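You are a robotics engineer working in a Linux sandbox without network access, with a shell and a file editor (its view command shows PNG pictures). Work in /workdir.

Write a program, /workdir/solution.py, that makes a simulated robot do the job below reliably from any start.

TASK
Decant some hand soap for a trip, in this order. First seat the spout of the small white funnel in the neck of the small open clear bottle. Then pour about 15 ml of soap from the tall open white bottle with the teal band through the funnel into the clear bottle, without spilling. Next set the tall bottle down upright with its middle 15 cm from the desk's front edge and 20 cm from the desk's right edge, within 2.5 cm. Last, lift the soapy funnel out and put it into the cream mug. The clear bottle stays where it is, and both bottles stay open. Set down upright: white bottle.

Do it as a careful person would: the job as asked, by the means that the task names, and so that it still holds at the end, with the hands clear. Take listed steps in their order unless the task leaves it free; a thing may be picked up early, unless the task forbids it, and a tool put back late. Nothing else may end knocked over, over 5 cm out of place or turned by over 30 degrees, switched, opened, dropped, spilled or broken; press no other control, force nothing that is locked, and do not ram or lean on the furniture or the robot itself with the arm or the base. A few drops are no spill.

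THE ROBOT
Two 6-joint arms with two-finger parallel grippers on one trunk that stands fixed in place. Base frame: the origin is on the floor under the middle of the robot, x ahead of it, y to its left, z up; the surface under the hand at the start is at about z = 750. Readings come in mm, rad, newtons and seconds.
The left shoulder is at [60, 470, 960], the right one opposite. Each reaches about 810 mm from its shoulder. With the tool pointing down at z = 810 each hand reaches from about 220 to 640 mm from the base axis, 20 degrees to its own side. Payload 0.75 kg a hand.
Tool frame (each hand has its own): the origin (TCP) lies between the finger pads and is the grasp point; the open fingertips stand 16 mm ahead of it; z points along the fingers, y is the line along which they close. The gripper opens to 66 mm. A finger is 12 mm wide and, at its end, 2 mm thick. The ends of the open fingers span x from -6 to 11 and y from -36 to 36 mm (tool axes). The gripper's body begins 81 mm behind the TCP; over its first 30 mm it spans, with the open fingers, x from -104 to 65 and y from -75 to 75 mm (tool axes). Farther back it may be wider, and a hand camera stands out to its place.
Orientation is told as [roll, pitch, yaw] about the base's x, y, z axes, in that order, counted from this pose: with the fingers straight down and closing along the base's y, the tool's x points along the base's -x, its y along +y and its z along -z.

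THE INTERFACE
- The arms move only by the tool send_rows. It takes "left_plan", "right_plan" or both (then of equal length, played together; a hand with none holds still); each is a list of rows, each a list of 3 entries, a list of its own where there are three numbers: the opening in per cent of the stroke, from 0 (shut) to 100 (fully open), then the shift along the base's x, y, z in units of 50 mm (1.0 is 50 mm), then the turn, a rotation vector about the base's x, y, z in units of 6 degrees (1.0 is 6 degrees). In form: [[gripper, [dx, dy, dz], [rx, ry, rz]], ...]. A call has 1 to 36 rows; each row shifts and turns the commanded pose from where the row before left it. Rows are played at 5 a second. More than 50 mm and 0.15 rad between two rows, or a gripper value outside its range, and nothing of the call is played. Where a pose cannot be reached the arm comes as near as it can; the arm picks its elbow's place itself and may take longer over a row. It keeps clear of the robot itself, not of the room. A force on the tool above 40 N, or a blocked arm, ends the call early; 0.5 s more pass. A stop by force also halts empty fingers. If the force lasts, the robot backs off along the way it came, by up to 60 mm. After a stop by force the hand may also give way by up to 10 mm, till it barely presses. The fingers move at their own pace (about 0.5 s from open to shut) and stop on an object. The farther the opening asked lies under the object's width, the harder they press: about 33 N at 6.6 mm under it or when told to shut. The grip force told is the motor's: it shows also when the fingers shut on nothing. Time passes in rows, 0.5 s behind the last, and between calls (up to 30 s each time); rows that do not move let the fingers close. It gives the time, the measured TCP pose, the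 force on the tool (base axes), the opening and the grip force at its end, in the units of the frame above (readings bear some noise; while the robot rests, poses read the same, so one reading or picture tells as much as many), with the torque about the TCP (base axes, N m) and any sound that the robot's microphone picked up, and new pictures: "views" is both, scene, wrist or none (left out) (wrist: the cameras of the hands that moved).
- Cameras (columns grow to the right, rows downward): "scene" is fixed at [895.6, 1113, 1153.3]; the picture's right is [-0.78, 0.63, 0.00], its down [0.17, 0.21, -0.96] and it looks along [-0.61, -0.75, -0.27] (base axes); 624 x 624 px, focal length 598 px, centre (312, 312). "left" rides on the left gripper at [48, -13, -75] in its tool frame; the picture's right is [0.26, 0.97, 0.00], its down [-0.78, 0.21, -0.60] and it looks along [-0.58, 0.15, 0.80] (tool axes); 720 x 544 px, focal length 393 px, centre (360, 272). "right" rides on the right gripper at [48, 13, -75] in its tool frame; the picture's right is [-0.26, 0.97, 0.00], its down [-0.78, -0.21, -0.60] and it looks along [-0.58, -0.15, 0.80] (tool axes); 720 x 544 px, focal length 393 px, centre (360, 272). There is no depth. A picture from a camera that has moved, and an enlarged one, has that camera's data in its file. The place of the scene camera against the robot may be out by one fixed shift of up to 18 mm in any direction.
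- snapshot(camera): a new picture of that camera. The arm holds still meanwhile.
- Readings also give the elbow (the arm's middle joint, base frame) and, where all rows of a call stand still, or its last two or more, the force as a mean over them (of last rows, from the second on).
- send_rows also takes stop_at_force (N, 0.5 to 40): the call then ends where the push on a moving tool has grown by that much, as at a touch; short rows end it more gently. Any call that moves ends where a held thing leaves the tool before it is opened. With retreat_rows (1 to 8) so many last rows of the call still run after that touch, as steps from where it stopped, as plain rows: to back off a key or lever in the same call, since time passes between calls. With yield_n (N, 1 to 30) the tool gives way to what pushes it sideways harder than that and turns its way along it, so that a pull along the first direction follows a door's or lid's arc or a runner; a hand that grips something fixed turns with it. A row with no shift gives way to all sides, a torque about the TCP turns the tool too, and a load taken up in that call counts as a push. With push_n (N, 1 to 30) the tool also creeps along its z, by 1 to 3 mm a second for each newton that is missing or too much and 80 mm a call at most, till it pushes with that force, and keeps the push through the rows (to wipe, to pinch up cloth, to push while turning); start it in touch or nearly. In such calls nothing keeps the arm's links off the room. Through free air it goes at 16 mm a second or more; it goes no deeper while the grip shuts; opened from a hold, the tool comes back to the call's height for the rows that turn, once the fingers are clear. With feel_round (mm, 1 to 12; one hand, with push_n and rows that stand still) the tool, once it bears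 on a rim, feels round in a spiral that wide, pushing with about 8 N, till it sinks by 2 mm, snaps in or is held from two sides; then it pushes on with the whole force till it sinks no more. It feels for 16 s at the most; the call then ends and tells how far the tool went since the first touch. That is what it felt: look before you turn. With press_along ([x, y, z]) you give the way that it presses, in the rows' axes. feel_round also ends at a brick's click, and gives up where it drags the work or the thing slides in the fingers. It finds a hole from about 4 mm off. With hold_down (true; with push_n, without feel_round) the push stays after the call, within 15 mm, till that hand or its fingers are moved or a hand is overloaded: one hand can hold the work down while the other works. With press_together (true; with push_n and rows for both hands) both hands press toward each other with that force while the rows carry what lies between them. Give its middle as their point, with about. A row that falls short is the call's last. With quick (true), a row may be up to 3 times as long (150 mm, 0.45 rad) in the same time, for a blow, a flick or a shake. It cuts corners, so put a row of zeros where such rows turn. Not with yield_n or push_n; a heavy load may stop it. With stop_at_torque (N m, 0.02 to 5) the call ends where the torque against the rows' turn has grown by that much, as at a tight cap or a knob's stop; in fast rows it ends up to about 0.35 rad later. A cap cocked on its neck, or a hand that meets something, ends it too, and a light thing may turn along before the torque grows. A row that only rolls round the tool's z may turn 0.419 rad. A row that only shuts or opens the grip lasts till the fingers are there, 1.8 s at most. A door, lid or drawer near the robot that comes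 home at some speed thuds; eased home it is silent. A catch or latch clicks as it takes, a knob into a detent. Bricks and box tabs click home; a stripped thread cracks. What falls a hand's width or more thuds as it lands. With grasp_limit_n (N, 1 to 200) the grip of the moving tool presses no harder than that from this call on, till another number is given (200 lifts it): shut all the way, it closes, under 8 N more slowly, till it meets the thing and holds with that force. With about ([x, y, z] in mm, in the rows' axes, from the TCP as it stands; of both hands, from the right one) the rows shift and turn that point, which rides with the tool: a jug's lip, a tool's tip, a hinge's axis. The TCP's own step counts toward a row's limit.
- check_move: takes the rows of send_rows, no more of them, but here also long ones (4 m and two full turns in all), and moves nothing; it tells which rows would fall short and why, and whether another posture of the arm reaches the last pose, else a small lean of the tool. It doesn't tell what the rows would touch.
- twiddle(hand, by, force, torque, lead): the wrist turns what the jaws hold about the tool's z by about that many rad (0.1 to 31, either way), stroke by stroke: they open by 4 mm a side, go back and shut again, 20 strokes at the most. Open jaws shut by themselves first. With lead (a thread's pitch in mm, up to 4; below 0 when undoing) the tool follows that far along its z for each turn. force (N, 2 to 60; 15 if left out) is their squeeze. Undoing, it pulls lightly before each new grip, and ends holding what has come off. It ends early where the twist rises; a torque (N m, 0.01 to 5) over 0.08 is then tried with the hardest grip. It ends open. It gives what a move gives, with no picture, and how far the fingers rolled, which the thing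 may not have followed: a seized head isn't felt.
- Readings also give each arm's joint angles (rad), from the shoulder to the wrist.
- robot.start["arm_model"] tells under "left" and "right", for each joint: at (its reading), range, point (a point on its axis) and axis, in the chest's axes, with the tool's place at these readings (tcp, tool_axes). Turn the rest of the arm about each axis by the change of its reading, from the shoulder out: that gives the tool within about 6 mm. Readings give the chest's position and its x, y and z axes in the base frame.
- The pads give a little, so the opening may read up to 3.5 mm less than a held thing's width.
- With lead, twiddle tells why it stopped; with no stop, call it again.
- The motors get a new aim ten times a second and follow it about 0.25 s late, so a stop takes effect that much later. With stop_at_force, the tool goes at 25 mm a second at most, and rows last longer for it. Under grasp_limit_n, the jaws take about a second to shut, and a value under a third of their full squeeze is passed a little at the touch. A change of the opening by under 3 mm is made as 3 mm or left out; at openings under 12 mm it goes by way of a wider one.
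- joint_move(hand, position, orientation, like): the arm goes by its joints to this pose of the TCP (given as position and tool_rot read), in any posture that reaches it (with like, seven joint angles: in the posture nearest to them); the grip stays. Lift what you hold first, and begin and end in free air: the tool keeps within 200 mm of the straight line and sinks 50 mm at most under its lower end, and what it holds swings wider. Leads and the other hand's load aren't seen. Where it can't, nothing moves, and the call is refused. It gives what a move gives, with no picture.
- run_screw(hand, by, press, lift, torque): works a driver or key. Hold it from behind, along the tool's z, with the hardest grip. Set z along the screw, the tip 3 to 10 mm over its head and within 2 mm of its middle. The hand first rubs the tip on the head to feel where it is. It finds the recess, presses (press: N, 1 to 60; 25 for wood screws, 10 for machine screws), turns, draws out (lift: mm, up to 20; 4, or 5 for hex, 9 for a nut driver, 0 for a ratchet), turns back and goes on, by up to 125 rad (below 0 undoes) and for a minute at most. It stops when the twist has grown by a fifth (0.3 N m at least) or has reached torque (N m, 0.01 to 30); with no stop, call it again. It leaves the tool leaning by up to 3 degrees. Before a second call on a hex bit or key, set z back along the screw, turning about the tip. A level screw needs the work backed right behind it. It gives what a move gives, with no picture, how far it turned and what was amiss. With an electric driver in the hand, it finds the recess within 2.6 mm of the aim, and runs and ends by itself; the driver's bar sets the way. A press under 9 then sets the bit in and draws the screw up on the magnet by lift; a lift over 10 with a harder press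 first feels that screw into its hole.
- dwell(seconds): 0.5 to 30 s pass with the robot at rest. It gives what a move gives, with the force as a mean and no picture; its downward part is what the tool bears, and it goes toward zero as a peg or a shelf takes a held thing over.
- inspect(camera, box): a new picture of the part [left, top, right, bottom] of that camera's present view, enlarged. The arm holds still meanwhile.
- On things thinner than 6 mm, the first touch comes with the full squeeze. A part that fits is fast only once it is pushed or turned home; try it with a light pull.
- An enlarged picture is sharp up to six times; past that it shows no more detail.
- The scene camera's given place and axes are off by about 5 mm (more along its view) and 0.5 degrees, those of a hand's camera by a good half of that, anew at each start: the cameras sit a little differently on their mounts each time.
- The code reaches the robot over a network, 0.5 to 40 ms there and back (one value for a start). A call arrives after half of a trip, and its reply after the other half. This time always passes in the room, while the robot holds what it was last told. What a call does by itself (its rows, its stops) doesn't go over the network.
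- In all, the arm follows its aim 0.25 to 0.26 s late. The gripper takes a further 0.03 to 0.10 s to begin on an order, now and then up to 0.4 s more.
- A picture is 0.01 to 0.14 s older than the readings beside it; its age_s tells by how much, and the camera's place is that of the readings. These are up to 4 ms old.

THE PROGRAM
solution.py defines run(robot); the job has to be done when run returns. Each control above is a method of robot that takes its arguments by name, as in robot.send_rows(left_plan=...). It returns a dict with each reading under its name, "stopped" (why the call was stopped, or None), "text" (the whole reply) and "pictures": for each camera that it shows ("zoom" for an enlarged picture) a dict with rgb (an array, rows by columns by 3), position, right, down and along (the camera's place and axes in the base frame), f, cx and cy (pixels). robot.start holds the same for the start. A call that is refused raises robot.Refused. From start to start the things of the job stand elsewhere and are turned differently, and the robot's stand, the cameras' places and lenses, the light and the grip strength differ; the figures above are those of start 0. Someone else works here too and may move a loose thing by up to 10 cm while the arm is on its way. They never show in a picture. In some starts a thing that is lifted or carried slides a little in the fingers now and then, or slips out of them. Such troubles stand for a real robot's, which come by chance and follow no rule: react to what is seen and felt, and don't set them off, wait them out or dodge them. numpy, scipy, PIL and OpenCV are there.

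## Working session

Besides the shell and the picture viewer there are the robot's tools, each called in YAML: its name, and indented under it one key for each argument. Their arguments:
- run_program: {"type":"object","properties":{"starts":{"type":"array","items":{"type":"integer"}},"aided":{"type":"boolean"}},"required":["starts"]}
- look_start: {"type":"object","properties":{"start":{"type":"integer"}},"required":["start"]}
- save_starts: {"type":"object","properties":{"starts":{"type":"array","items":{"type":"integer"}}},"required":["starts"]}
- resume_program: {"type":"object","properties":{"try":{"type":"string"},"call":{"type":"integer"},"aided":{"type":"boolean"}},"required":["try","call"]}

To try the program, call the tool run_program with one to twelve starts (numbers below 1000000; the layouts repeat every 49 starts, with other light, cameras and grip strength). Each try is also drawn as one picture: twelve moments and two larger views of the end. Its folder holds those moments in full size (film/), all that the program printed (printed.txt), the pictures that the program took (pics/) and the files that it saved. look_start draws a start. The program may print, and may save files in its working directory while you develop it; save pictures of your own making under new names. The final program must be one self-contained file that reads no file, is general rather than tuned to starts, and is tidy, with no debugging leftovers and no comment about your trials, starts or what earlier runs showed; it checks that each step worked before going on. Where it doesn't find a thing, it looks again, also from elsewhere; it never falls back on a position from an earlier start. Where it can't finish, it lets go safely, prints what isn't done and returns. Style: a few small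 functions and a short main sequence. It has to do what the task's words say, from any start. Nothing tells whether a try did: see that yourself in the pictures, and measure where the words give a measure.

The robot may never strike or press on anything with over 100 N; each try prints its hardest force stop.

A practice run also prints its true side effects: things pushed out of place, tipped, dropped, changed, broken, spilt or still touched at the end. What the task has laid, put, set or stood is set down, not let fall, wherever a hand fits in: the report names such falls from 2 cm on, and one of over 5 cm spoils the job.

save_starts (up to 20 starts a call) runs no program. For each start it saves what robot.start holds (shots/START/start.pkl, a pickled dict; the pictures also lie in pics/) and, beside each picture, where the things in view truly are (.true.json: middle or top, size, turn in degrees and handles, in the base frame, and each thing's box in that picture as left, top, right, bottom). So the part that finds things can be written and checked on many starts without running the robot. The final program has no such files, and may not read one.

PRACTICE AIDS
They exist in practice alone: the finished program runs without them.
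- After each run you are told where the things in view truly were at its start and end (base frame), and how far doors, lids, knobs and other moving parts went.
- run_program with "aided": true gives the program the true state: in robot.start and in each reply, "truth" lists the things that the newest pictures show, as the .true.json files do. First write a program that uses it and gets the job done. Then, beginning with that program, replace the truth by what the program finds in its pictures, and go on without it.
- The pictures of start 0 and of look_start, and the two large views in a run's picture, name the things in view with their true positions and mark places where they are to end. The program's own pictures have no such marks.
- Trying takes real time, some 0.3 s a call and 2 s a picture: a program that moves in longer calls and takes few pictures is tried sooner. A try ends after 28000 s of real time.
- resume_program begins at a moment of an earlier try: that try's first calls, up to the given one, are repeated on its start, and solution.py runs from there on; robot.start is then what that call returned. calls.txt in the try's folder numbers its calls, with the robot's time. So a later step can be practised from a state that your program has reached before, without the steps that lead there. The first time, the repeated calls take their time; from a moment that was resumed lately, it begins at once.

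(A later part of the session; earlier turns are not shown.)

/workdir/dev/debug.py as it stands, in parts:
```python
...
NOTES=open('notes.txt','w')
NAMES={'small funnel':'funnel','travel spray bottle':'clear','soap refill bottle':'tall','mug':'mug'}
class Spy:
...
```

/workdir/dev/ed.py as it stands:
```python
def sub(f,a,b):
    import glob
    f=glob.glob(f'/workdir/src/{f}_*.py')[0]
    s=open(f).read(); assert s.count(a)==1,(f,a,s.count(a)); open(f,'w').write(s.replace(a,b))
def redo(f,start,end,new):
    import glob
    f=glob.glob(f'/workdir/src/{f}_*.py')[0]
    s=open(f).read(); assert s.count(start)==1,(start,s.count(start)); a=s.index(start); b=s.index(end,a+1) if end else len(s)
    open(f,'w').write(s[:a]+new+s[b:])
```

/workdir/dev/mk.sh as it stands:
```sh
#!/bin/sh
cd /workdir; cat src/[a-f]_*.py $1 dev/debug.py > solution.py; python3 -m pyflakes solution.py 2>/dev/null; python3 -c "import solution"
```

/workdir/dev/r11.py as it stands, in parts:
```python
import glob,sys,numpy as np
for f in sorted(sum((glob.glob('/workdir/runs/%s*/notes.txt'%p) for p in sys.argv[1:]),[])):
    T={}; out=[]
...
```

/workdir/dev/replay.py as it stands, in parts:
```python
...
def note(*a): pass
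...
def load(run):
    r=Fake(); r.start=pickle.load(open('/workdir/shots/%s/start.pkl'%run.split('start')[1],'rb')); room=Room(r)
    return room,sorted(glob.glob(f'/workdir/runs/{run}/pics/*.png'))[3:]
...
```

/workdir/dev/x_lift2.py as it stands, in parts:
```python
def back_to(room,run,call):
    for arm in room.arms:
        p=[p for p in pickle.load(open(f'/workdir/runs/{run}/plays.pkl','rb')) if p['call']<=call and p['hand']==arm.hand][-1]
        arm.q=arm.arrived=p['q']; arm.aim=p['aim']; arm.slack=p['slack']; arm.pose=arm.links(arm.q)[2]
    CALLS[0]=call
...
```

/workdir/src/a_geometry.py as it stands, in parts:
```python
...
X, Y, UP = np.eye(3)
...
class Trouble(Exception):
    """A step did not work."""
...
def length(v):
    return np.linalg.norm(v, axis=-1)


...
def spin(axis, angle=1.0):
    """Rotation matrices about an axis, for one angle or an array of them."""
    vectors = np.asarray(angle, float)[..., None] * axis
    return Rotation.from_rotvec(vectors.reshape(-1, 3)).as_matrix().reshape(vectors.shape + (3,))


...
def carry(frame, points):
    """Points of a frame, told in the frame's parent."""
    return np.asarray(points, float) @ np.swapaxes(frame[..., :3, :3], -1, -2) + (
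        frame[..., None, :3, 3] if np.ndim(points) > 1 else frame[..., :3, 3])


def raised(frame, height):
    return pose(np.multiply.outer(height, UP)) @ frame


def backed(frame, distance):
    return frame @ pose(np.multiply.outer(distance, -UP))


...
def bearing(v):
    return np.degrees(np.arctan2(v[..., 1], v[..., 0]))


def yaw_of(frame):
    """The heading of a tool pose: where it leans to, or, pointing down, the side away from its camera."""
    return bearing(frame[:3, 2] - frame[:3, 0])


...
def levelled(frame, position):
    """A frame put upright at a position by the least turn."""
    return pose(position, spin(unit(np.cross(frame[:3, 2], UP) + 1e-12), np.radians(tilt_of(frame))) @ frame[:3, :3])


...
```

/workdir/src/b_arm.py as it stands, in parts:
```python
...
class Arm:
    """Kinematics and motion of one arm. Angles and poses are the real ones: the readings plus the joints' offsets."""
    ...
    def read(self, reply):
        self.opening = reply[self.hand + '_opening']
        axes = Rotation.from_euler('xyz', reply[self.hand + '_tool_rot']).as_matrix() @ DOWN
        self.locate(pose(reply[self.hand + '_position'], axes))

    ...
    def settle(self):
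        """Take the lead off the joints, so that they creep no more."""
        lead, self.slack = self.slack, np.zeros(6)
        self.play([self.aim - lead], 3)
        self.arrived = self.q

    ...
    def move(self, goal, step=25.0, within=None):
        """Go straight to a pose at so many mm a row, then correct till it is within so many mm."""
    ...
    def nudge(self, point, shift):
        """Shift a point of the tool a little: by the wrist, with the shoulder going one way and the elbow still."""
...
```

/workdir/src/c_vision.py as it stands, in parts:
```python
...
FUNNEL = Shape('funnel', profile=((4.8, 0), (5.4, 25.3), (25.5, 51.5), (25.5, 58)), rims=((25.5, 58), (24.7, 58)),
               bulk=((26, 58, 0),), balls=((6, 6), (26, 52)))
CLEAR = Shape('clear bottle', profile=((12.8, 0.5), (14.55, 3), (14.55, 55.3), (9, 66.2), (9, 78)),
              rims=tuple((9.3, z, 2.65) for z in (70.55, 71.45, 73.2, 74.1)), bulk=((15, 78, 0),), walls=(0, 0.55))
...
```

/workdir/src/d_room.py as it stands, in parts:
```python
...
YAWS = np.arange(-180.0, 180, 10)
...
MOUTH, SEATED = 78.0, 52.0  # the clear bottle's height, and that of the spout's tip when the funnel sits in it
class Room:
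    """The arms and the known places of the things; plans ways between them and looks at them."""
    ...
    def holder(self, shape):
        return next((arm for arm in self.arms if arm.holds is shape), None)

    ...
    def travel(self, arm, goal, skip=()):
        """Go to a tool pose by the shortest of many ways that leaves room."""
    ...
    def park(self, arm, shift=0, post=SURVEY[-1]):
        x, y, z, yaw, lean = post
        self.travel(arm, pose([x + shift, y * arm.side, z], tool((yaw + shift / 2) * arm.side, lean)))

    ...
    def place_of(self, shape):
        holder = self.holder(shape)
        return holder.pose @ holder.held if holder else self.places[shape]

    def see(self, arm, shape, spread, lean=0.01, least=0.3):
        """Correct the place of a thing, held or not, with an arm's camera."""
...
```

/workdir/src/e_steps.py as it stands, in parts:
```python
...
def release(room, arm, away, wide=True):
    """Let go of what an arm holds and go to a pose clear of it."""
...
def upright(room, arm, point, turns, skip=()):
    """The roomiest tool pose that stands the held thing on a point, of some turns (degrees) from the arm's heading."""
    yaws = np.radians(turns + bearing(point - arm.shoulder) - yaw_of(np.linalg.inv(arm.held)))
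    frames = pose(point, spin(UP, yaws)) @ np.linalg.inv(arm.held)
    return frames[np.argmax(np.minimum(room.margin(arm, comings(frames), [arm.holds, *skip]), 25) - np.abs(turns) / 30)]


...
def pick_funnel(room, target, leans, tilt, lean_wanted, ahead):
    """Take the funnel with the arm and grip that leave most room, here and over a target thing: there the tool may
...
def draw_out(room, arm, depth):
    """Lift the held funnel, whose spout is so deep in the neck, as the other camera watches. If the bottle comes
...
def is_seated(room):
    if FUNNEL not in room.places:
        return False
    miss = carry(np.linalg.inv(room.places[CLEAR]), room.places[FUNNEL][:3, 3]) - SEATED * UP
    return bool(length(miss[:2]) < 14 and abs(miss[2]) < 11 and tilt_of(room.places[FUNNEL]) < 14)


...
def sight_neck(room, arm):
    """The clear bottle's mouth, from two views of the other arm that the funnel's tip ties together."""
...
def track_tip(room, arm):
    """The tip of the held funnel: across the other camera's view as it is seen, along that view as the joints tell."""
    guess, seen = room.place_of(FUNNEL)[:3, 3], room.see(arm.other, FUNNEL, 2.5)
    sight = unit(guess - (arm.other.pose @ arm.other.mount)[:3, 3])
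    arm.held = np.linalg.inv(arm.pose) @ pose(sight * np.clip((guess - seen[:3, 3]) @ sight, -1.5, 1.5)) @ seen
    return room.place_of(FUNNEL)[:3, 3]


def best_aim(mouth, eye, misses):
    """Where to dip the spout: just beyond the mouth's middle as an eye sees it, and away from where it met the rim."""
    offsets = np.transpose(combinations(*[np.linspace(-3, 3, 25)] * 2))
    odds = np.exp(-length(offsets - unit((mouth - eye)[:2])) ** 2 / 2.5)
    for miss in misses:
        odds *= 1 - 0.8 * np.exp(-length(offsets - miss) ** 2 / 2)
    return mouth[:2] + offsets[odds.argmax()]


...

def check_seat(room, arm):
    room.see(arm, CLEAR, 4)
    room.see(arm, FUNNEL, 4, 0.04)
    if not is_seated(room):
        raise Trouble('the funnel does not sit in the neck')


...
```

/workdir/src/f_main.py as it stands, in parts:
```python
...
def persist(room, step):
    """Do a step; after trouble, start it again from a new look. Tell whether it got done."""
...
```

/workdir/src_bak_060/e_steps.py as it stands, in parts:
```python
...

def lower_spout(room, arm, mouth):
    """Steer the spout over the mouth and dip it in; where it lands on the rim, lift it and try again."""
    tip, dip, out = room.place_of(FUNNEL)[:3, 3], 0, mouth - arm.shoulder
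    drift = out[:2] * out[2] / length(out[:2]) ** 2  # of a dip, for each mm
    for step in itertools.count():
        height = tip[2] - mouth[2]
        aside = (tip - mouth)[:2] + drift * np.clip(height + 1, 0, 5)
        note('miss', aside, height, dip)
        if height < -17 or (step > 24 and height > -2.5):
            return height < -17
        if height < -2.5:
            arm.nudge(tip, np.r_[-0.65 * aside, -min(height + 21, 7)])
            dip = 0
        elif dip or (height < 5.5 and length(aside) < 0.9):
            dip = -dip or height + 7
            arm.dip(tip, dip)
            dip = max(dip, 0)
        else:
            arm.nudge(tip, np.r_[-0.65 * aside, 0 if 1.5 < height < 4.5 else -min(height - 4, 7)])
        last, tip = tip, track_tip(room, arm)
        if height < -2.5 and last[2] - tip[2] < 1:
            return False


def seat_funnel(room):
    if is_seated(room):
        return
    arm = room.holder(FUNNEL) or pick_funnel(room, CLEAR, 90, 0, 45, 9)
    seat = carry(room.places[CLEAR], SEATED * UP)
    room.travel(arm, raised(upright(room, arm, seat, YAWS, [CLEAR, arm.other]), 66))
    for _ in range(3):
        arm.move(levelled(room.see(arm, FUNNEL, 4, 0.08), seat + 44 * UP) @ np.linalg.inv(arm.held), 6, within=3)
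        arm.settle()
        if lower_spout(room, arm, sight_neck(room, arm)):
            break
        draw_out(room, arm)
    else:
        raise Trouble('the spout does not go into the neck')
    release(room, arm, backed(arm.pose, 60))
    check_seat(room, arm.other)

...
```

```bash
cd /workdir; cat > dev/r12.py <<'EOF'
import glob,sys,json,pickle,numpy as np
sys.path.insert(0,'/workdir'); 
src=open('/workdir/src/a_geometry.py').read()+open('/workdir/src/b_arm.py').read(); exec(src)
def axes(hand,q):
    s=1 if hand=='left' else -1; a=q*np.array([-s,1,1,-s,1,-s])
    return spin(UP,a[0])@spin(Y,a[1]+a[2])@spin(UP,a[3])@spin(Y,a[4])@spin(UP,a[5])
R=[]
for f in sorted(glob.glob('/workdir/runs/0[3-6]*/notes.txt')):
    d=f[:-10]; n=int(d.split('start')[1].split('_')[0])
    try: P=pickle.load(open(d+'/plays.pkl','rb'))
    except Exception: continue
    th={t['name']:t for t in json.load(open(f'/workdir/shots/{n%49}/pics/000_scene.true.json'))['things']}
    if 'small funnel' not in th or 'travel spray bottle' not in th: continue
    def at(hand,c): return axes(hand,[p for p in P if p['hand']==hand and p['call']<=c][-1]['q'])
    shuts=0; hand=None; prev=None
    for l in open(f):
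        w=l.replace('ax',' ').replace('[',' ').replace(']',' ').replace(',',' ').split()
        if w[1]=='funnel' and w[2]=='grip': hand=w[3]
        if w[1]=='shut' and hand: shuts+=1; R0=at(hand,int(w[0]))
        if w[1]=='miss' and len(w)==6 and shuts==1 and th['small funnel']['tilt']<5:
            if float(w[5])>0 and prev is not None:
                M=at(hand,int(w[0]))@R0.T
                rel=th['small funnel']['yaw']+np.degrees(np.arctan2(M[1,0],M[0,0]))-th['travel spray bottle']['yaw']
                R.append((int(d.split('/')[-1][:3]),n,rel,float(w[4])<-2.5,np.hypot(*prev)))
            prev=np.array(w[2:4],float)
R=np.array(R); print(len(R),R[:,3].mean(),np.unique(R[:,0])); np.save('/workdir/dev/rel.npy',R)
for N in range(2,41):
    z=np.exp(1j*np.radians(R[:,2]*N)); 
    print(N,round(abs(np.sum((R[:,3]-R[:,3].mean())*z))/np.sqrt(len(R)*R[:,3].var()),1),end=' | ')
EOF
python3 dev/r12.py; for n in 187 40 179 32 98 0 49; do python3 -c "
import json;print($n,[(t['name'],t['centre'],t['yaw']) for t in json.load(open('/workdir/shots/$n/pics/000_scene.true.json'))['things'] if t['name'] in('small funnel','travel spray bottle')])"; done
```

```text
416 0.21634615384615385 [31. 32. 36. 39. 44. 45. 48. 51. 52. 53. 55. 57. 58. 63. 66.]
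2 1.0 | 3 0.6 | 4 0.7 | 5 2.5 | 6 0.4 | 7 0.8 | 8 1.0 | 9 2.3 | 10 1.9 | 11 0.4 | 12 0.6 | 13 0.8 | 14 2.1 | 15 1.6 | 16 1.8 | 17 0.6 | 18 1.3 | 19 1.8 | 20 1.8 | 21 2.3 | 22 1.5 | 23 1.2 | 24 0.4 | 25 1.6 | 26 0.5 | 27 1.3 | 28 0.9 | 29 1.0 | 30 1.3 | 31 1.7 | 32 1.2 | 33 1.5 | 34 2.8 | 35 0.7 | 36 2.8 | 37 2.1 | 38 1.9 | 39 0.9 | 40 2.6 | 187 [('small funnel', [276.0, 82.0, 779.0], 27.0), ('travel spray bottle', [451.0, 23.0, 789.0], -163.0)]
40 [('small funnel', [276.0, 82.0, 779.0], 27.0), ('travel spray bottle', [451.0, 23.0, 789.0], -163.0)]
179 [('small funnel', [470.0, 69.0, 779.0], -3.0), ('travel spray bottle', [572.0, -88.0, 789.0], -35.0)]
32 [('small funnel', [470.0, 69.0, 779.0], -3.0), ('travel spray bottle', [572.0, -88.0, 789.0], -35.0)]
98 [('small funnel', [440.0, 28.0, 779.0], 177.0), ('travel spray bottle', [543.0, -57.0, 789.0], -28.0)]
0 [('small funnel', [440.0, 28.0, 779.0], 177.0), ('travel spray bottle', [543.0, -57.0, 789.0], -28.0)]
49 [('small funnel', [440.0, 28.0, 779.0], 177.0), ('travel spray bottle', [543.0, -57.0, 789.0], -28.0)]
```

```bash
cd /workdir; python3 - <<'EOF'
import numpy as np
R=np.load('dev/rel.npy'); G={}
for r,n,rel,ok,d in R: G.setdefault((int(r),int(n)),[]).append((rel,ok,d))
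rows=[(np.median([x[0] for x in v]),np.ptp([x[0] for x in v]),len(v),int(sum(x[1] for x in v)),k) for k,v in G.items()]
print(len(rows))
for N in (8,10,12,14,16,20):
    P=360/N; h=[r[0]%P/P for r in rows if r[2]/max(r[3],1)>=5]; e=[r[0]%P/P for r in rows if r[2]/max(r[3],1)<=1]
    print(N,'hard',np.histogram(h,6,(0,1))[0],'easy',np.histogram(e,6,(0,1))[0])
print([ (k,round(a%360),round(b),n,s) for a,b,n,s,k in rows if n/max(s,1)>=5])
print(np.bincount([min(int(n/max(s,1)),12) for a,b,n,s,k in rows]))
EOF
```

```text
76
8 hard [3 4 4 8 3 3] easy [7 1 5 7 5 4]
10 hard [ 3  5 10  5  1  1] easy [7 3 3 5 5 6]
12 hard [3 2 8 3 6 3] easy [3 6 6 5 5 4]
14 hard [6 2 3 4 5 5] easy [6 6 6 4 2 5]
16 hard [2 9 5 2 3 4] easy [6 8 1 5 1 8]
20 hard [5 3 1 5 3 8] easy [10  2  3  5  3  6]
[((31, 3), 117, 0, 6, 1), ((32, 12), 232, 31, 41, 4), ((36, 3), 117, 0, 8, 1), ((45, 5), 43, 0, 5, 1), ((48, 53), 200, 1, 5, 1), ((48, 59), 281, 0, 6, 1), ((48, 70), 162, 1, 9, 1), ((48, 81), 333, 1, 13, 1), ((48, 90), 204, 2, 15, 1), ((51, 105), 52, 1, 26, 1), ((51, 112), 199, 1, 10, 1), ((51, 118), 42, 0, 8, 1), ((53, 125), 346, 1, 5, 1), ((53, 127), 73, 0, 7, 1), ((53, 128), 189, 3, 5, 1), ((53, 136), 345, 0, 8, 1), ((53, 138), 123, 1, 14, 1), ((58, 141), 265, 1, 9, 1), ((58, 142), 159, 1, 11, 1), ((58, 154), 53, 0, 8, 1), ((63, 176), 75, 2, 7, 1), ((63, 178), 15, 1, 5, 1), ((66, 154), 52, 1, 15, 2), ((66, 180), 284, 22, 34, 2), ((66, 187), 123, 1, 29, 1)]
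[ 0 29 16  3  3  5  2  3  4  2  2  1  6]
```

```bash
cd /workdir; cat > dev/r13.py <<'EOF'
import glob,sys,numpy as np
R=[];g=0
for f in sorted(glob.glob('/workdir/runs/0[56]*/notes.txt')):
    T={}; yaw=None; prev=None
    for l in open(f):
        w=l.replace('ax',' ').replace('[',' ').replace(']',' ').replace(',',' ').split()
        if w[1]=='true': T[w[2]]=np.array(w[3:7],float)
        if w[1]=='viewpoint': hand,yaw=w[2],float(w[3])
        if w[1]=='see' and w[3]=='funnel': ax=np.array(w[7:9],float)
        if w[1]=='neck': g+=1; side=1 if hand=='right' else -1
        if w[1]=='miss' and len(w)==6 and 'funnel' in T and 'clear' in T and -2.5<float(w[4])<6 and T['clear'][3]==0:
            u=np.array([np.cos(np.radians(yaw)),np.sin(np.radians(yaw))]); v=side*np.array([-u[1],u[0]])
            if float(w[5])>0:
                d=(T['funnel']-T['clear'])[:2]; e=np.array(w[2:4],float)
                R.append((g,side,(e-d)@u,(e-d)@v,(e-d+.29*ax)@u,(e-d+.29*ax)@v,int(f.split('/')[3][:3])))
R=np.array(R); G=np.array([R[R[:,0]==k].mean(0) for k in np.unique(R[:,0])])
print(len(R),len(G))
for s in (1,-1):
    m=G[:,1]==s; print(s,m.sum(),'est-true (along, lateral; raw, tilt corrected)',G[m,2:6].mean(0).round(2),G[m,2:6].std(0).round(2))
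EOF
python3 dev/r13.py; grep -n "def levelled" -A6 src/a_geometry.py; grep -n "def yaw_of" -A5 src/a_geometry.py;  grep -n "def rolled" -A5 src/a_geometry.py; sed -n 1,140p src/d_room.py
```

```text
151 49
1 34 est-true (along, lateral; raw, tilt corrected) [ 0.67  0.22  0.04 -0.02] [1.01 0.57 0.98 0.52]
-1 15 est-true (along, lateral; raw, tilt corrected) [ 0.48  0.38  0.15 -0.11] [0.38 0.41 0.33 0.38]
92:def levelled(frame, position):
93-    """A frame put upright at a position by the least turn."""
94-    return pose(position, spin(unit(np.cross(frame[:3, 2], UP) + 1e-12), np.radians(tilt_of(frame))) @ frame[:3, :3])
95-
96-
97-def between(a, b, steps):
98-    share = np.arange(1, steps + 1) / steps
78:def yaw_of(frame):
79-    """The heading of a tool pose: where it leans to, or, pointing down, the side away from its camera."""
80-    return bearing(frame[:3, 2] - frame[:3, 0])
81-
82-
83-def tool(yaw, lean):
66:def rolled(frame, degrees):
67-    return frame @ pose(axes=spin(-UP, np.radians(degrees)))
68-
69-
70-def heading(yaw):
71-    return spin(UP, np.radians(yaw))[..., 0]

# ---------------------------------------------------------------- the room

# Tool poses (x, y, z, yaw, lean) of the left arm that overlook the desk; it waits in the last. The right mirrors them.
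SURVEY = [(300, 90, 1050, -35, -12), (380, 120, 1060, -110, 0), (410, 280, 1070, -70, 8), (330, 270, 1080, 25, -18),
          (400, 430, 1080, -115, -10), (250, 400, 1090, -35, 0)]
BESIDE_STAND = (300, 620, 1080, 112, 0)
YAWS = np.arange(-180.0, 180, 10)
LYING = np.radians(69)  # the tilt of the funnel when it lies on its side
BAND, NECK = 55.0, 171.5  # the heights at which the funnel and the tall bottle are gripped
FIRST_TILT, LAST_TILT = 65, 112  # between these, the tall bottle starts to pour
MOUTH, SEATED = 78.0, 52.0  # the clear bottle's height, and that of the spout's tip when the funnel sits in it


class Room:
    """The arms and the known places of the things; plans ways between them and looks at them."""

    def __init__(self, robot):
        self.robot, self.places, self.origins, self.corner = robot, {}, {}, None
        self.poured, self.tilt, self.stowed = 0.0, FIRST_TILT, False
        self.left, self.right = self.arms = Arm(robot, 'left'), Arm(robot, 'right')
        self.right.other, self.left.other = self.arms

    def holder(self, shape):
        return next((arm for arm in self.arms if arm.holds is shape), None)

    def clearance(self, arm, balls, skip=(), back=-np.inf):
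        """Least gap between balls and the desk, the stand, the things, the other arm and the desk's crowded back.
        That lies behind the clear bottle or, till the bottle is found, behind a given x."""
        other = arm.other
        centres, (x, _, z, radius) = balls[..., :3], np.moveaxis(balls, -1, 0)
        back = self.places[CLEAR][0, 3] if CLEAR in self.places else back
        gaps = [z - DESK, np.maximum(x - STAND_FRONT, z - STAND_TOP), np.maximum(back + 70 - x, z - DESK - 105),
                np.maximum(back + 150 - x, z - DESK - 210)]
        for shape, place in self.places.items():
            if shape not in skip:
                local = carry(np.linalg.inv(place), centres)
                gaps += [np.hypot(np.maximum(length(local[..., :2] - [out, 0]) - r, 0),
                                  np.maximum(np.abs(local[..., 2] - h / 2) - h / 2, 0)) for r, h, out in shape.bulk]
        if other not in skip:
            taken = np.vstack([other.balls(q) for q in (other.q, *other.claim)])
            gaps += [length(centres - ball[:3]) - ball[3] - 10 for ball in taken]
        return (np.min(gaps, 0) - radius).min(-1)

    def margin(self, arm, paths, skip=()):
        """How much room paths of tool poses (..., steps, 4, 4) leave, to things and to the arm's limits."""
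        q = arm.joints(paths)
        steady = np.minimum(27 * q[..., 2] - 7, 75 * q[..., 4] - 5)  # a straight elbow or wrist moves coarsely
        comfort = np.minimum(20 + 100 * arm.ease(q), steady)
        room = np.minimum(self.clearance(arm, arm.balls(q, arm.holds not in skip), skip), comfort).min(-1)
        return np.where(np.all(np.abs(np.diff(q, axis=-2)) < 0.8, (-1, -2)), room, -99)

    def travel(self, arm, goal, skip=()):
        """Go to a tool pose by the shortest of many ways that leaves room."""
        end = arm.joints(goal)
        if arm.ease(end) < -0.15:
            raise Trouble(f'the {arm.hand} arm does not reach')
        rng = np.random.default_rng(0)
        detours = rng.normal(size=(160, 2, 6)) * [0.3, 0.25, 0.3, 0, 0, 0] + [0, -0.4, 0.15, 0, 0, 0]
        detours *= np.linspace(0, 1.3, 160)[:, None, None]
        vias = arm.q + rng.uniform([0, 0.7], [0.3, 1], (160, 2))[..., None] * (end - arm.q) + detours
        vias = vias[(arm.ease(vias).min(1) > 0) | (np.arange(160) == 0)]
        ways = np.stack(np.broadcast_arrays(arm.q, vias[:, 0], vias[:, 1], end), 1)
        q = np.linspace(ways[:, :-1], ways[:, 1:], 14, axis=2)
        gaps, spans = self.clearance(arm, arm.balls(q), skip), length(np.diff(ways, axis=1)[..., :3])
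        best = np.argmin(np.sum(spans * (1 + np.mean(np.maximum(35 - gaps, 0) ** 2, -1) / 10), 1))
        if gaps[best].min() < min(gaps[best, 0, 0], gaps[best, -1, -1], 10) - 5:
            raise Trouble(f'the {arm.hand} arm has no free way')
        arm.glide(ways[best])

    def ferry(self, arm, goal, skip=()):
        """Go to a tool pose in straight lines, across at the lowest height that leaves room."""
        for lift in range(0, 161, 20):
            way = [arm.pose, raised(arm.pose, lift), raised(goal, lift), goal]
            gap = min(self.margin(arm, np.array(way[::3])[:, None], skip).min() - 3, 12)
            if self.margin(arm, np.vstack([between(a, b, 10) for a, b in zip(way, way[1:])]), skip) > gap:
                for frame in way[1:] if lift else [goal]:
                    arm.move(frame, 14)
                return
        raise Trouble(f'the {arm.hand} arm has no free way')

    def park(self, arm, shift=0, post=SURVEY[-1]):
        x, y, z, yaw, lean = post
        self.travel(arm, pose([x + shift, y * arm.side, z], tool((yaw + shift / 2) * arm.side, lean)))

    def viewpoint(self, arm, target, distance, elevation, cost=lambda yaw: 0, spare=()):
        """Take a camera to a free sight of a point, out of the way of tool poses that the other arm will take."""
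        rises, spans = elevation + np.array([-13, -5, 0, 6, 14]), distance * 1.2 ** np.arange(6)
        yaw, rise, span, off = combinations(YAWS, rises, spans, (19, 34))
        axes = tool(yaw, 90 - rise - off)
        sight = np.einsum('nij,nj->ni', axes @ arm.mount[:3, :3], spin(X, np.radians(36.5 - off))[..., 2])
        frames = pose(target - span[:, None] * sight - axes @ arm.mount[:3, 3], axes)
        line = target - sight[:, None] * np.linspace(50, span - 30, 20, axis=1)[..., None]
        arm.other.claim = [arm.other.joints(frame) for frame in spare]
        free = self.clearance(arm, np.insert(line, 3, 0, -1), [CLEAR, FUNNEL], target[0])
        room, arm.other.claim = self.margin(arm, frames[:, None]), ()
        worth = np.minimum(np.minimum(room, free + 5), 30) - 60 * (free < 3)
        worth -= (rise - elevation) ** 2 / 10 + 25 * span / distance + cost(yaw)
        possible = (room > 8) & (free > -12)
        best = np.argmax(np.where(possible, worth, -np.inf))
        if not possible[best]:
            raise Trouble(f'the {arm.hand} camera has no place to look from')
        note('viewpoint', arm.hand, yaw[best], rise[best], span[best], off[best], room[best], free[best])
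        self.travel(arm, frames[best])
        arm.settle()
        return yaw[best]

    def look(self, arm, points=None, spread=0):
        """A new picture of a hand camera, enlarged round some points if given."""
        if points is None:
            reply = self.robot.snapshot(camera=arm.hand)
        else:
            whole = View(self.robot.start['pictures'][arm.hand], arm)
            pixels, size = whole.project(points), np.array(whole.free.shape[::-1])
            border = 10 + 2 * spread * whole.f / length(points - whole.eye).min()
            box = np.r_[np.clip(pixels.min(0) - border, 0, size - 100), np.clip(pixels.max(0) + border, 100, size)]
            reply = self.robot.inspect(camera=arm.hand, box=box.astype(int).tolist())
        picture = reply['pictures'][arm.hand if points is None else 'zoom']
        arm.locate(picture_pose(picture) @ np.linalg.inv(arm.told_mount))
        return View(picture, arm)

    def place_of(self, shape):
        holder = self.holder(shape)
        return holder.pose @ holder.held if holder else self.places[shape]

    def see(self, arm, shape, spread, lean=0.01, least=0.3):
        """Correct the place of a thing, held or not, with an arm's camera."""
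        guess, holder = self.place_of(shape), self.holder(shape)
        view, top = self.look(arm, skin(shape, guess), spread), carry(guess, UP * shape.profile[-1][1])
        for *centre, radius in holder.balls(holder.q, False) if holder is arm.other else ():
            if length(centre - view.eye) < length(top - view.eye) - 15:
                view.hide(centre + radius * heading(np.arange(0, 360, 30)) @ view.camera[:3, :3].T)
        place, score = locate([view], shape, guess, spread, lean)
        note('see', arm.hand, shape.name, place, score)
        if score < least:
            raise Trouble(f'the {shape.name} is not where it was')
        if holder:
            holder.held = np.linalg.inv(holder.pose) @ place
        else:
            self.places[shape] = place
```

```bash
cd /workdir; cp -r src src_bak_066; export PYTHONPATH=$PYTHONPATH:dev; python3 - <<'EOF'
from ed import *
s=open('src/e_steps.py').read()
a=s.index('def best_aim('); b=s.index('def check_seat(')
new='''def lower_spout(room, arm, mouth):
    """Steer the spout over the mouth and dip it in, three times at most. Tell whether it went in."""
    tip, out, dip, misses = room.place_of(FUNNEL)[:3, 3], mouth - arm.shoulder, 0, 0
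    drift = out[:2] * out[2] / length(out[:2]) ** 2  # of a dip, for each mm
    for step in itertools.count():
        height = tip[2] - mouth[2]
        aside = (tip - mouth)[:2] + drift * np.clip(height + 1, 0, 5)
        note('miss', aside, height, dip)
        if height < -17 or (height > -2.5 and not dip and (misses == 3 or step > 24)):
            return height < -17
        if height < -2.5:
            arm.nudge(tip, np.r_[-0.65 * aside, -min(height + 21, 7)])
            dip = 0
        elif dip:
            arm.dip(tip, -dip)
            dip, misses = 0, misses + 1
        elif height < 5.5 and length(aside) < 0.9:
            dip = height + 7
            arm.dip(tip, dip)
        else:
            arm.nudge(tip, np.r_[-0.65 * aside, 0 if 1.5 < height < 4.5 else -min(height - 4, 7)])
        last, tip = tip, track_tip(room, arm)
        if height < -2.5 and last[2] - tip[2] < 1:
            return False


def seat_funnel(room):
    """Put the spout into the neck. It is a close fit: where it catches on the rim, turn the funnel and aim anew."""
    if is_seated(room):
        return
    arm, turns = room.holder(FUNNEL) or pick_funnel(room, CLEAR, 90, 0, 45, 9), YAWS
    for _ in range(6):
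        seat = carry(room.places[CLEAR], SEATED * UP)
        room.travel(arm, raised(upright(room, arm, seat, turns, [CLEAR, arm.other]), 66))
        arm.move(levelled(room.see(arm, FUNNEL, 4, 0.08), seat + 44 * UP) @ np.linalg.inv(arm.held), 6, within=3)
        arm.settle()
        mouth = sight_neck(room, arm)
        if lower_spout(room, arm, mouth):
            release(room, arm, backed(arm.pose, 60))
            return check_seat(room, arm.other)
        draw_out(room, arm, mouth[2] - room.place_of(FUNNEL)[2, 3])
        room.park(arm.other)
        turns = yaw_of(arm.pose) - bearing(seat - arm.shoulder) + np.array([-18, 18])
    raise Trouble('the spout does not go into the neck')


'''
open('src/e_steps.py','w').write(s[:a]+new+s[b:])
EOF
cat > dev/x_seat.py <<'EOF'
_lower=lower_spout; N=[0]
_dip=Arm.dip; D=[0]
def dip_(self,p,d):
    D[0]+=d>0; _dip(self,p,d)
Arm.dip=dip_
def lower_spout(room,arm,mouth):
    D[0]=0; ok=_lower(room,arm,mouth); N[0]+=1; print('yaw %.0f'%yaw_of(arm.pose),'IN' if ok else 'out','dips',D[0])
    return ok and N[0]>=4
def run(robot):
    room=Room(robot); persist(room,seat_funnel)
EOF
sh dev/mk.sh dev/x_seat.py
```

```text
(no output)
```

run_program:
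  starts: [187,180,154,105,138,142]
  aided: true

```text
start 187: the program ran to its end; ended at 333 s after 251 calls; force stops 0; side effects: none; picture: runs/067_start187/film.png
truly, at the start (base frame, mm): small funnel middle [276.0, 82.0, 779.0], turned 27.0 degrees; travel spray bottle middle [451.0, 23.0, 789.0], turned -163.0 degrees; soap refill bottle middle [364.0, -118.0, 840.0], turned -174.0 degrees; desk front top [270.0, 280.0, 750.0], turned -90.0 degrees; mug middle [287.0, 195.0, 797.0], turned 95.0 degrees; refill cap middle [450.0, -230.0, 759.0], turned -90.0 degrees; clear sprayer hood middle [570.0, 1.0, 836.0], turned -90.0 degrees; sprayer button middle [570.0, 1.0, 837.0], slid to -0.0 (shut 0.0, open 4.0); sprayer top middle [570.0, 1.0, 790.0], turned -90.0 degrees; hand soap pump middle [676.0, -186.0, 937.0], slid to -0.0 (shut 0.0, open 13.0)
truly, at the end (base frame, mm): small funnel middle [450.0, 23.0, 831.0], turned -54.0 degrees; travel spray bottle middle [450.0, 23.0, 789.0], turned -162.0 degrees; soap refill bottle middle [364.0, -118.0, 840.0], turned -174.0 degrees; desk front top [270.0, 280.0, 750.0], turned -90.0 degrees; mug middle [287.0, 195.0, 797.0], turned 95.0 degrees; clear sprayer hood middle [570.0, 1.0, 836.0], turned -90.0 degrees; sprayer button middle [570.0, 1.0, 837.0], slid to -0.0 (shut 0.0, open 4.0); sprayer top middle [570.0, 1.0, 790.0], turned -90.0 degrees; leather pouch middle [703.0, 98.0, 789.0]; crumpled tissue middle [572.0, 319.0, 757.0], its own corners [[505.0, 332.0, 760.0], [558.0, 255.0, 758.0], [638.0, 299.0, 756.0], [603.0, 386.0, 755.0]], 74% lying open; pointed cap middle [677.0, -65.0, 841.0], turned -90.0 degrees; refill cap middle [450.0, -230.0, 759.0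], turned -90.0 degrees; round cap middle [683.0, -99.0, 829.0], turned -82.0 degrees; saline bottle middle [677.0, -65.0, 787.0], turned -90.0 degrees; cooling lotion bottle middle [683.0, -99.0, 788.0], turned -82.0 degrees; hand soap pump middle [676.0, -186.0, 937.0], slid to -0.0 (shut 0.0, open 13.0)
truly, parts that move: sprayer button slides from 0 (shut) to 4 (open) mm: -0 at the start, -0 to -0 on the way, -0 at the end; hand soap pump slides from 0 (shut) to 13 (open) mm: -0 at the start, -0 to -0 on the way, -0 at the end; left desk drawer slides from 0 (shut) to 350 (open) mm: 0 at the start, 0 to 0 on the way, 0 at the end
yaw 33 out dips 3
yaw 15 out dips 3
yaw 34 out dips 3
yaw 16 IN dips 1

start 180: the program ran to its end; ended at 565 s after 445 calls; force stops 0; side effects: none; picture: runs/067_start180/film.png
truly, at the start (base frame, mm): small funnel middle [334.0, 50.0, 779.0], turned 63.0 degrees; travel spray bottle middle [491.0, -13.0, 789.0], turned -133.0 degrees; soap refill bottle middle [425.0, -144.0, 840.0], turned -166.0 degrees; desk front top [320.0, 230.0, 750.0], turned -90.0 degrees; mug middle [368.0, 266.0, 797.0], turned 18.0 degrees; refill cap middle [500.0, -280.0, 759.0], turned -90.0 degrees; clear sprayer hood middle [620.0, -49.0, 836.0], turned -90.0 degrees; sprayer button middle [620.0, -49.0, 837.0], slid to -0.0 (shut 0.0, open 4.0); sprayer top middle [620.0, -49.0, 790.0], turned -90.0 degrees; hand soap pump middle [726.0, -236.0, 937.0], slid to -0.0 (shut 0.0, open 13.0); crumpled tissue middle [622.0, 269.0, 757.0], its own corners [[555.0, 282.0, 760.0], [608.0, 205.0, 758.0], [688.0, 249.0, 756.0], [653.0, 336.0, 755.0]], 74% lying open
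truly, at the end (base frame, mm): small funnel middle [490.0, -12.0, 831.0], turned 151.0 degrees; travel spray bottle middle [490.0, -12.0, 789.0], turned -137.0 degrees; soap refill bottle middle [425.0, -144.0, 840.0], turned -166.0 degrees; desk front top [320.0, 230.0, 750.0], turned -90.0 degrees; mug middle [368.0, 266.0, 797.0], turned 18.0 degrees; clear sprayer hood middle [620.0, -49.0, 836.0], turned -90.0 degrees; sprayer button middle [620.0, -49.0, 837.0], slid to -0.0 (shut 0.0, open 4.0); sprayer top middle [620.0, -49.0, 790.0], turned -90.0 degrees; leather pouch middle [753.0, 48.0, 789.0]; crumpled tissue middle [622.0, 269.0, 757.0], its own corners [[555.0, 282.0, 760.0], [608.0, 205.0, 758.0], [688.0, 249.0, 756.0], [653.0, 336.0, 755.0]], 74% lying open; USB plug middle [766.0, 196.0, 758.0], turned 82.0 degrees; hair tie middle [685.0, 365.0, 752.0]; USB lead middle [852.0, 167.0, 753.0]
truly, parts that move: sprayer button slides from 0 (shut) to 4 (open) mm: -0 at the start, -0 to -0 on the way, -0 at the end; hand soap pump slides from 0 (shut) to 13 (open) mm: -0 at the start, -0 to -0 on the way, -0 at the end; right desk drawer slides from 0 (shut) to 350 (open) mm: 0 at the start, 0 to 0 on the way, 0 at the end
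yaw -30 IN dips 1
yaw -12 out dips 3
yaw -31 out dips 3
yaw -12 out dips 3
yaw -31 out dips 3
yaw -12 out dips 3
seat_funnel: the spout does not go into the neck
yaw -59 out dips 3
yaw -41 IN dips 2

start 154: the program ran to its end; ended at 370 s after 283 calls; force stops 0; side effects: none; picture: runs/067_start154/film.png
truly, at the start (base frame, mm): small funnel middle [313.0, 71.0, 779.0], turned -25.0 degrees; travel spray bottle middle [506.0, 2.0, 789.0], turned -15.0 degrees; soap refill bottle middle [413.0, -82.0, 840.0], turned 28.0 degrees; desk front top [320.0, 280.0, 750.0], turned -90.0 degrees; mug middle [301.0, 274.0, 797.0], turned -8.0 degrees; clear sprayer hood middle [620.0, 1.0, 836.0], turned -90.0 degrees; sprayer button middle [620.0, 1.0, 837.0], slid to -0.0 (shut 0.0, open 4.0); sprayer top middle [620.0, 0.0, 790.0], turned -90.0 degrees; crumpled tissue middle [622.0, 319.0, 757.0], its own corners [[555.0, 332.0, 760.0], [608.0, 255.0, 758.0], [688.0, 299.0, 756.0], [653.0, 386.0, 755.0]], 74% lying open; refill cap middle [500.0, -230.0, 759.0], turned -90.0 degrees
truly, at the end (base frame, mm): small funnel middle [504.0, 3.0, 831.0], turned 30.0 degrees; travel spray bottle middle [504.0, 3.0, 789.0], turned -15.0 degrees; soap refill bottle middle [413.0, -82.0, 840.0], turned 28.0 degrees; desk front top [320.0, 280.0, 750.0], turned -90.0 degrees; mug middle [301.0, 274.0, 797.0], turned -8.0 degrees; clear sprayer hood middle [620.0, 1.0, 836.0], turned -90.0 degrees; sprayer button middle [620.0, 1.0, 837.0], slid to -0.0 (shut 0.0, open 4.0); sprayer top middle [620.0, 0.0, 790.0], turned -90.0 degrees; refill cap middle [500.0, -230.0, 759.0], turned -90.0 degrees; hand soap pump middle [726.0, -186.0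, 937.0], slid to -0.0 (shut 0.0, open 13.0); hand soap bottle collar middle [734.0, -193.0, 836.0], turned -132.0 degrees; pointed cap middle [726.0, -65.0, 841.0], turned -90.0 degrees; round cap middle [733.0, -100.0, 829.0], turned -82.0 degrees; hand soap bottle middle [734.0, -193.0, 828.0], turned -132.0 degrees; cooling lotion bottle middle [733.0, -100.0, 788.0], turned -82.0 degrees; saline bottle middle [726.0, -65.0, 787.0], turned -90.0 degrees
truly, parts that move: sprayer button slides from 0 (shut) to 4 (open) mm: -0 at the start, -0 to -0 on the way, -0 at the end; right desk drawer slides from 0 (shut) to 350 (open) mm: 0 at the start, 0 to 0 on the way, 0 at the end; hand soap pump slides from 0 (shut) to 13 (open) mm: -0 at the start, -0 to -0 on the way, -0 at the end
yaw -47 IN dips 1
yaw -66 IN dips 1
yaw -48 out dips 3
yaw -66 out dips 3
yaw -48 IN dips 3

start 105: the program ran to its end; ended at 365 s after 268 calls; force stops 0; side effects: none; picture: runs/067_start105/film.png
truly, at the start (base frame, mm): small funnel middle [313.0, 71.0, 779.0], turned -25.0 degrees; travel spray bottle middle [506.0, 2.0, 789.0], turned -15.0 degrees; soap refill bottle middle [413.0, -82.0, 840.0], turned 28.0 degrees; desk front top [320.0, 280.0, 750.0], turned -90.0 degrees; mug middle [301.0, 274.0, 797.0], turned -8.0 degrees; refill cap middle [500.0, -230.0, 759.0], turned -90.0 degrees; clear sprayer hood middle [620.0, 1.0, 836.0], turned -90.0 degrees; sprayer button middle [620.0, 1.0, 837.0], slid to -0.0 (shut 0.0, open 4.0); sprayer top middle [620.0, 1.0, 790.0], turned -90.0 degrees; hand soap pump middle [726.0, -186.0, 937.0], slid to -0.0 (shut 0.0, open 13.0); hand soap bottle collar middle [734.0, -193.0, 836.0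], turned -132.0 degrees
truly, at the end (base frame, mm): small funnel middle [505.0, 4.0, 834.0], turned 37.0 degrees; travel spray bottle middle [505.0, 4.0, 789.0], turned -17.0 degrees; soap refill bottle middle [413.0, -82.0, 840.0], turned 28.0 degrees; desk front top [320.0, 280.0, 750.0], turned -90.0 degrees; mug middle [301.0, 274.0, 797.0], turned -8.0 degrees; clear sprayer hood middle [620.0, 1.0, 836.0], turned -90.0 degrees; sprayer button middle [620.0, 1.0, 837.0], slid to -0.0 (shut 0.0, open 4.0); sprayer top middle [620.0, 1.0, 790.0], turned -90.0 degrees; refill cap middle [500.0, -230.0, 759.0], turned -90.0 degrees; leather pouch middle [753.0, 98.0, 789.0]; crumpled tissue middle [622.0, 319.0, 757.0], its own corners [[555.0, 332.0, 760.0], [608.0, 255.0, 758.0], [688.0, 299.0, 756.0], [653.0, 386.0, 755.0]], 74% lying open; USB lead middle [852.0, 217.0, 753.0]
truly, parts that move: sprayer button slides from 0 (shut) to 4 (open) mm: -0 at the start, -0 to -0 on the way, -0 at the end; hand soap pump slides from 0 (shut) to 13 (open) mm: -0 at the start, -0 to -0 on the way, -0 at the end; right desk drawer slides from 0 (shut) to 350 (open) mm: 0 at the start, 0 to 0 on the way, 0 at the end
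yaw -48 out dips 3
yaw -66 IN dips 1
yaw -48 IN dips 2
yaw -66 out dips 3
yaw -48 IN dips 1

start 138: the program ran to its end; ended at 431 s after 332 calls; force stops 0; side effects: none; picture: runs/067_start138/film.png
truly, at the start (base frame, mm): small funnel middle [276.0, 82.0, 779.0], turned 26.0 degrees; travel spray bottle middle [451.0, 23.0, 789.0], turned -163.0 degrees; soap refill bottle middle [364.0, -118.0, 840.0], turned -174.0 degrees; desk front top [270.0, 280.0, 750.0], turned -90.0 degrees; mug middle [287.0, 195.0, 797.0], turned 95.0 degrees; clear sprayer hood middle [570.0, 1.0, 836.0], turned -90.0 degrees; sprayer button middle [570.0, 1.0, 837.0], slid to -0.0 (shut 0.0, open 4.0); refill cap middle [450.0, -230.0, 759.0], turned -90.0 degrees; sprayer top middle [570.0, 0.0, 790.0], turned -90.0 degrees; hand soap pump middle [676.0, -186.0, 937.0], slid to -0.0 (shut 0.0, open 13.0)
truly, at the end (base frame, mm): small funnel middle [449.0, 20.0, 831.0], turned -54.0 degrees; travel spray bottle middle [449.0, 20.0, 789.0], turned -162.0 degrees; soap refill bottle middle [364.0, -118.0, 840.0], turned -174.0 degrees; desk front top [270.0, 280.0, 750.0], turned -90.0 degrees; mug middle [287.0, 195.0, 797.0], turned 95.0 degrees; clear sprayer hood middle [570.0, 1.0, 836.0], turned -90.0 degrees; sprayer button middle [570.0, 1.0, 837.0], slid to -0.0 (shut 0.0, open 4.0); sprayer top middle [570.0, 0.0, 790.0], turned -90.0 degrees; leather pouch middle [703.0, 98.0, 789.0]; crumpled tissue middle [572.0, 319.0, 757.0], its own corners [[505.0, 332.0, 760.0], [558.0, 255.0, 758.0], [638.0, 299.0, 756.0], [603.0, 386.0, 755.0]], 74% lying open; pointed cap middle [676.0, -65.0, 841.0], turned -90.0 degrees; refill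 cap middle [450.0, -230.0, 759.0], turned -90.0 degrees; saline bottle middle [676.0, -65.0, 787.0], turned -90.0 degrees; round cap middle [683.0, -100.0, 829.0], turned -82.0 degrees; USB plug middle [716.0, 246.0, 758.0], turned 82.0 degrees; cooling lotion bottle middle [683.0, -100.0, 788.0], turned -82.0 degrees
truly, parts that move: sprayer button slides from 0 (shut) to 4 (open) mm: -0 at the start, -0 to -0 on the way, -0 at the end; hand soap pump slides from 0 (shut) to 13 (open) mm: -0 at the start, -0 to -0 on the way, -0 at the end
yaw 33 IN dips 1
yaw 15 IN dips 1
yaw 33 IN dips 2
yaw 16 out dips 3
yaw 35 out dips 3
yaw 17 IN dips 2

start 142: the program ran to its end; ended at 309 s after 220 calls; force stops 0; side effects: none; picture: runs/067_start142/film.png
truly, at the start (base frame, mm): small funnel middle [424.0, 63.0, 779.0], turned 62.0 degrees; travel spray bottle middle [548.0, -73.0, 789.0], turned -137.0 degrees; soap refill bottle middle [465.0, -160.0, 840.0], turned -155.0 degrees; desk front top [370.0, 230.0, 750.0], turned -90.0 degrees; mug middle [392.0, 274.0, 797.0], turned 159.0 degrees; refill cap middle [550.0, -280.0, 759.0], turned -90.0 degrees; clear sprayer hood middle [670.0, -49.0, 836.0], turned -90.0 degrees; sprayer button middle [670.0, -49.0, 837.0], slid to -0.0 (shut 0.0, open 4.0); sprayer top middle [670.0, -49.0, 790.0], turned -90.0 degrees
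truly, at the end (base frame, mm): small funnel middle [547.0, -68.0, 831.0], turned 17.0 degrees; travel spray bottle middle [547.0, -68.0, 789.0], turned -135.0 degrees; soap refill bottle middle [465.0, -160.0, 840.0], turned -155.0 degrees; mug middle [392.0, 274.0, 797.0], turned 159.0 degrees; clear sprayer hood middle [670.0, -49.0, 836.0], turned -90.0 degrees; sprayer button middle [670.0, -49.0, 837.0], slid to -0.0 (shut 0.0, open 4.0); sprayer top middle [670.0, -49.0, 790.0], turned -90.0 degrees; refill cap middle [550.0, -280.0, 759.0], turned -90.0 degrees; saline bottle middle [777.0, -115.0, 787.0], turned -90.0 degrees; leather pouch middle [803.0, 48.0, 789.0]; crumpled tissue middle [672.0, 269.0, 757.0], its own corners [[605.0, 282.0, 760.0], [658.0, 205.0, 758.0], [738.0, 249.0, 756.0], [703.0, 336.0, 755.0]], 74% lying open
truly, parts that move: sprayer button slides from 0 (shut) to 4 (open) mm: -0 at the start, -0 to -0 on the way, -0 at the end; right desk drawer slides from 0 (shut) to 350 (open) mm: 0 at the start, 0 to 0 on the way, 0 at the end; hand soap pump slides from 0 (shut) to 13 (open) mm: -0 at the start, -0 to -0 on the way, -0 at the end
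yaw -30 IN dips 1
yaw -49 IN dips 1
yaw -67 IN dips 1
yaw -50 IN dips 2
```

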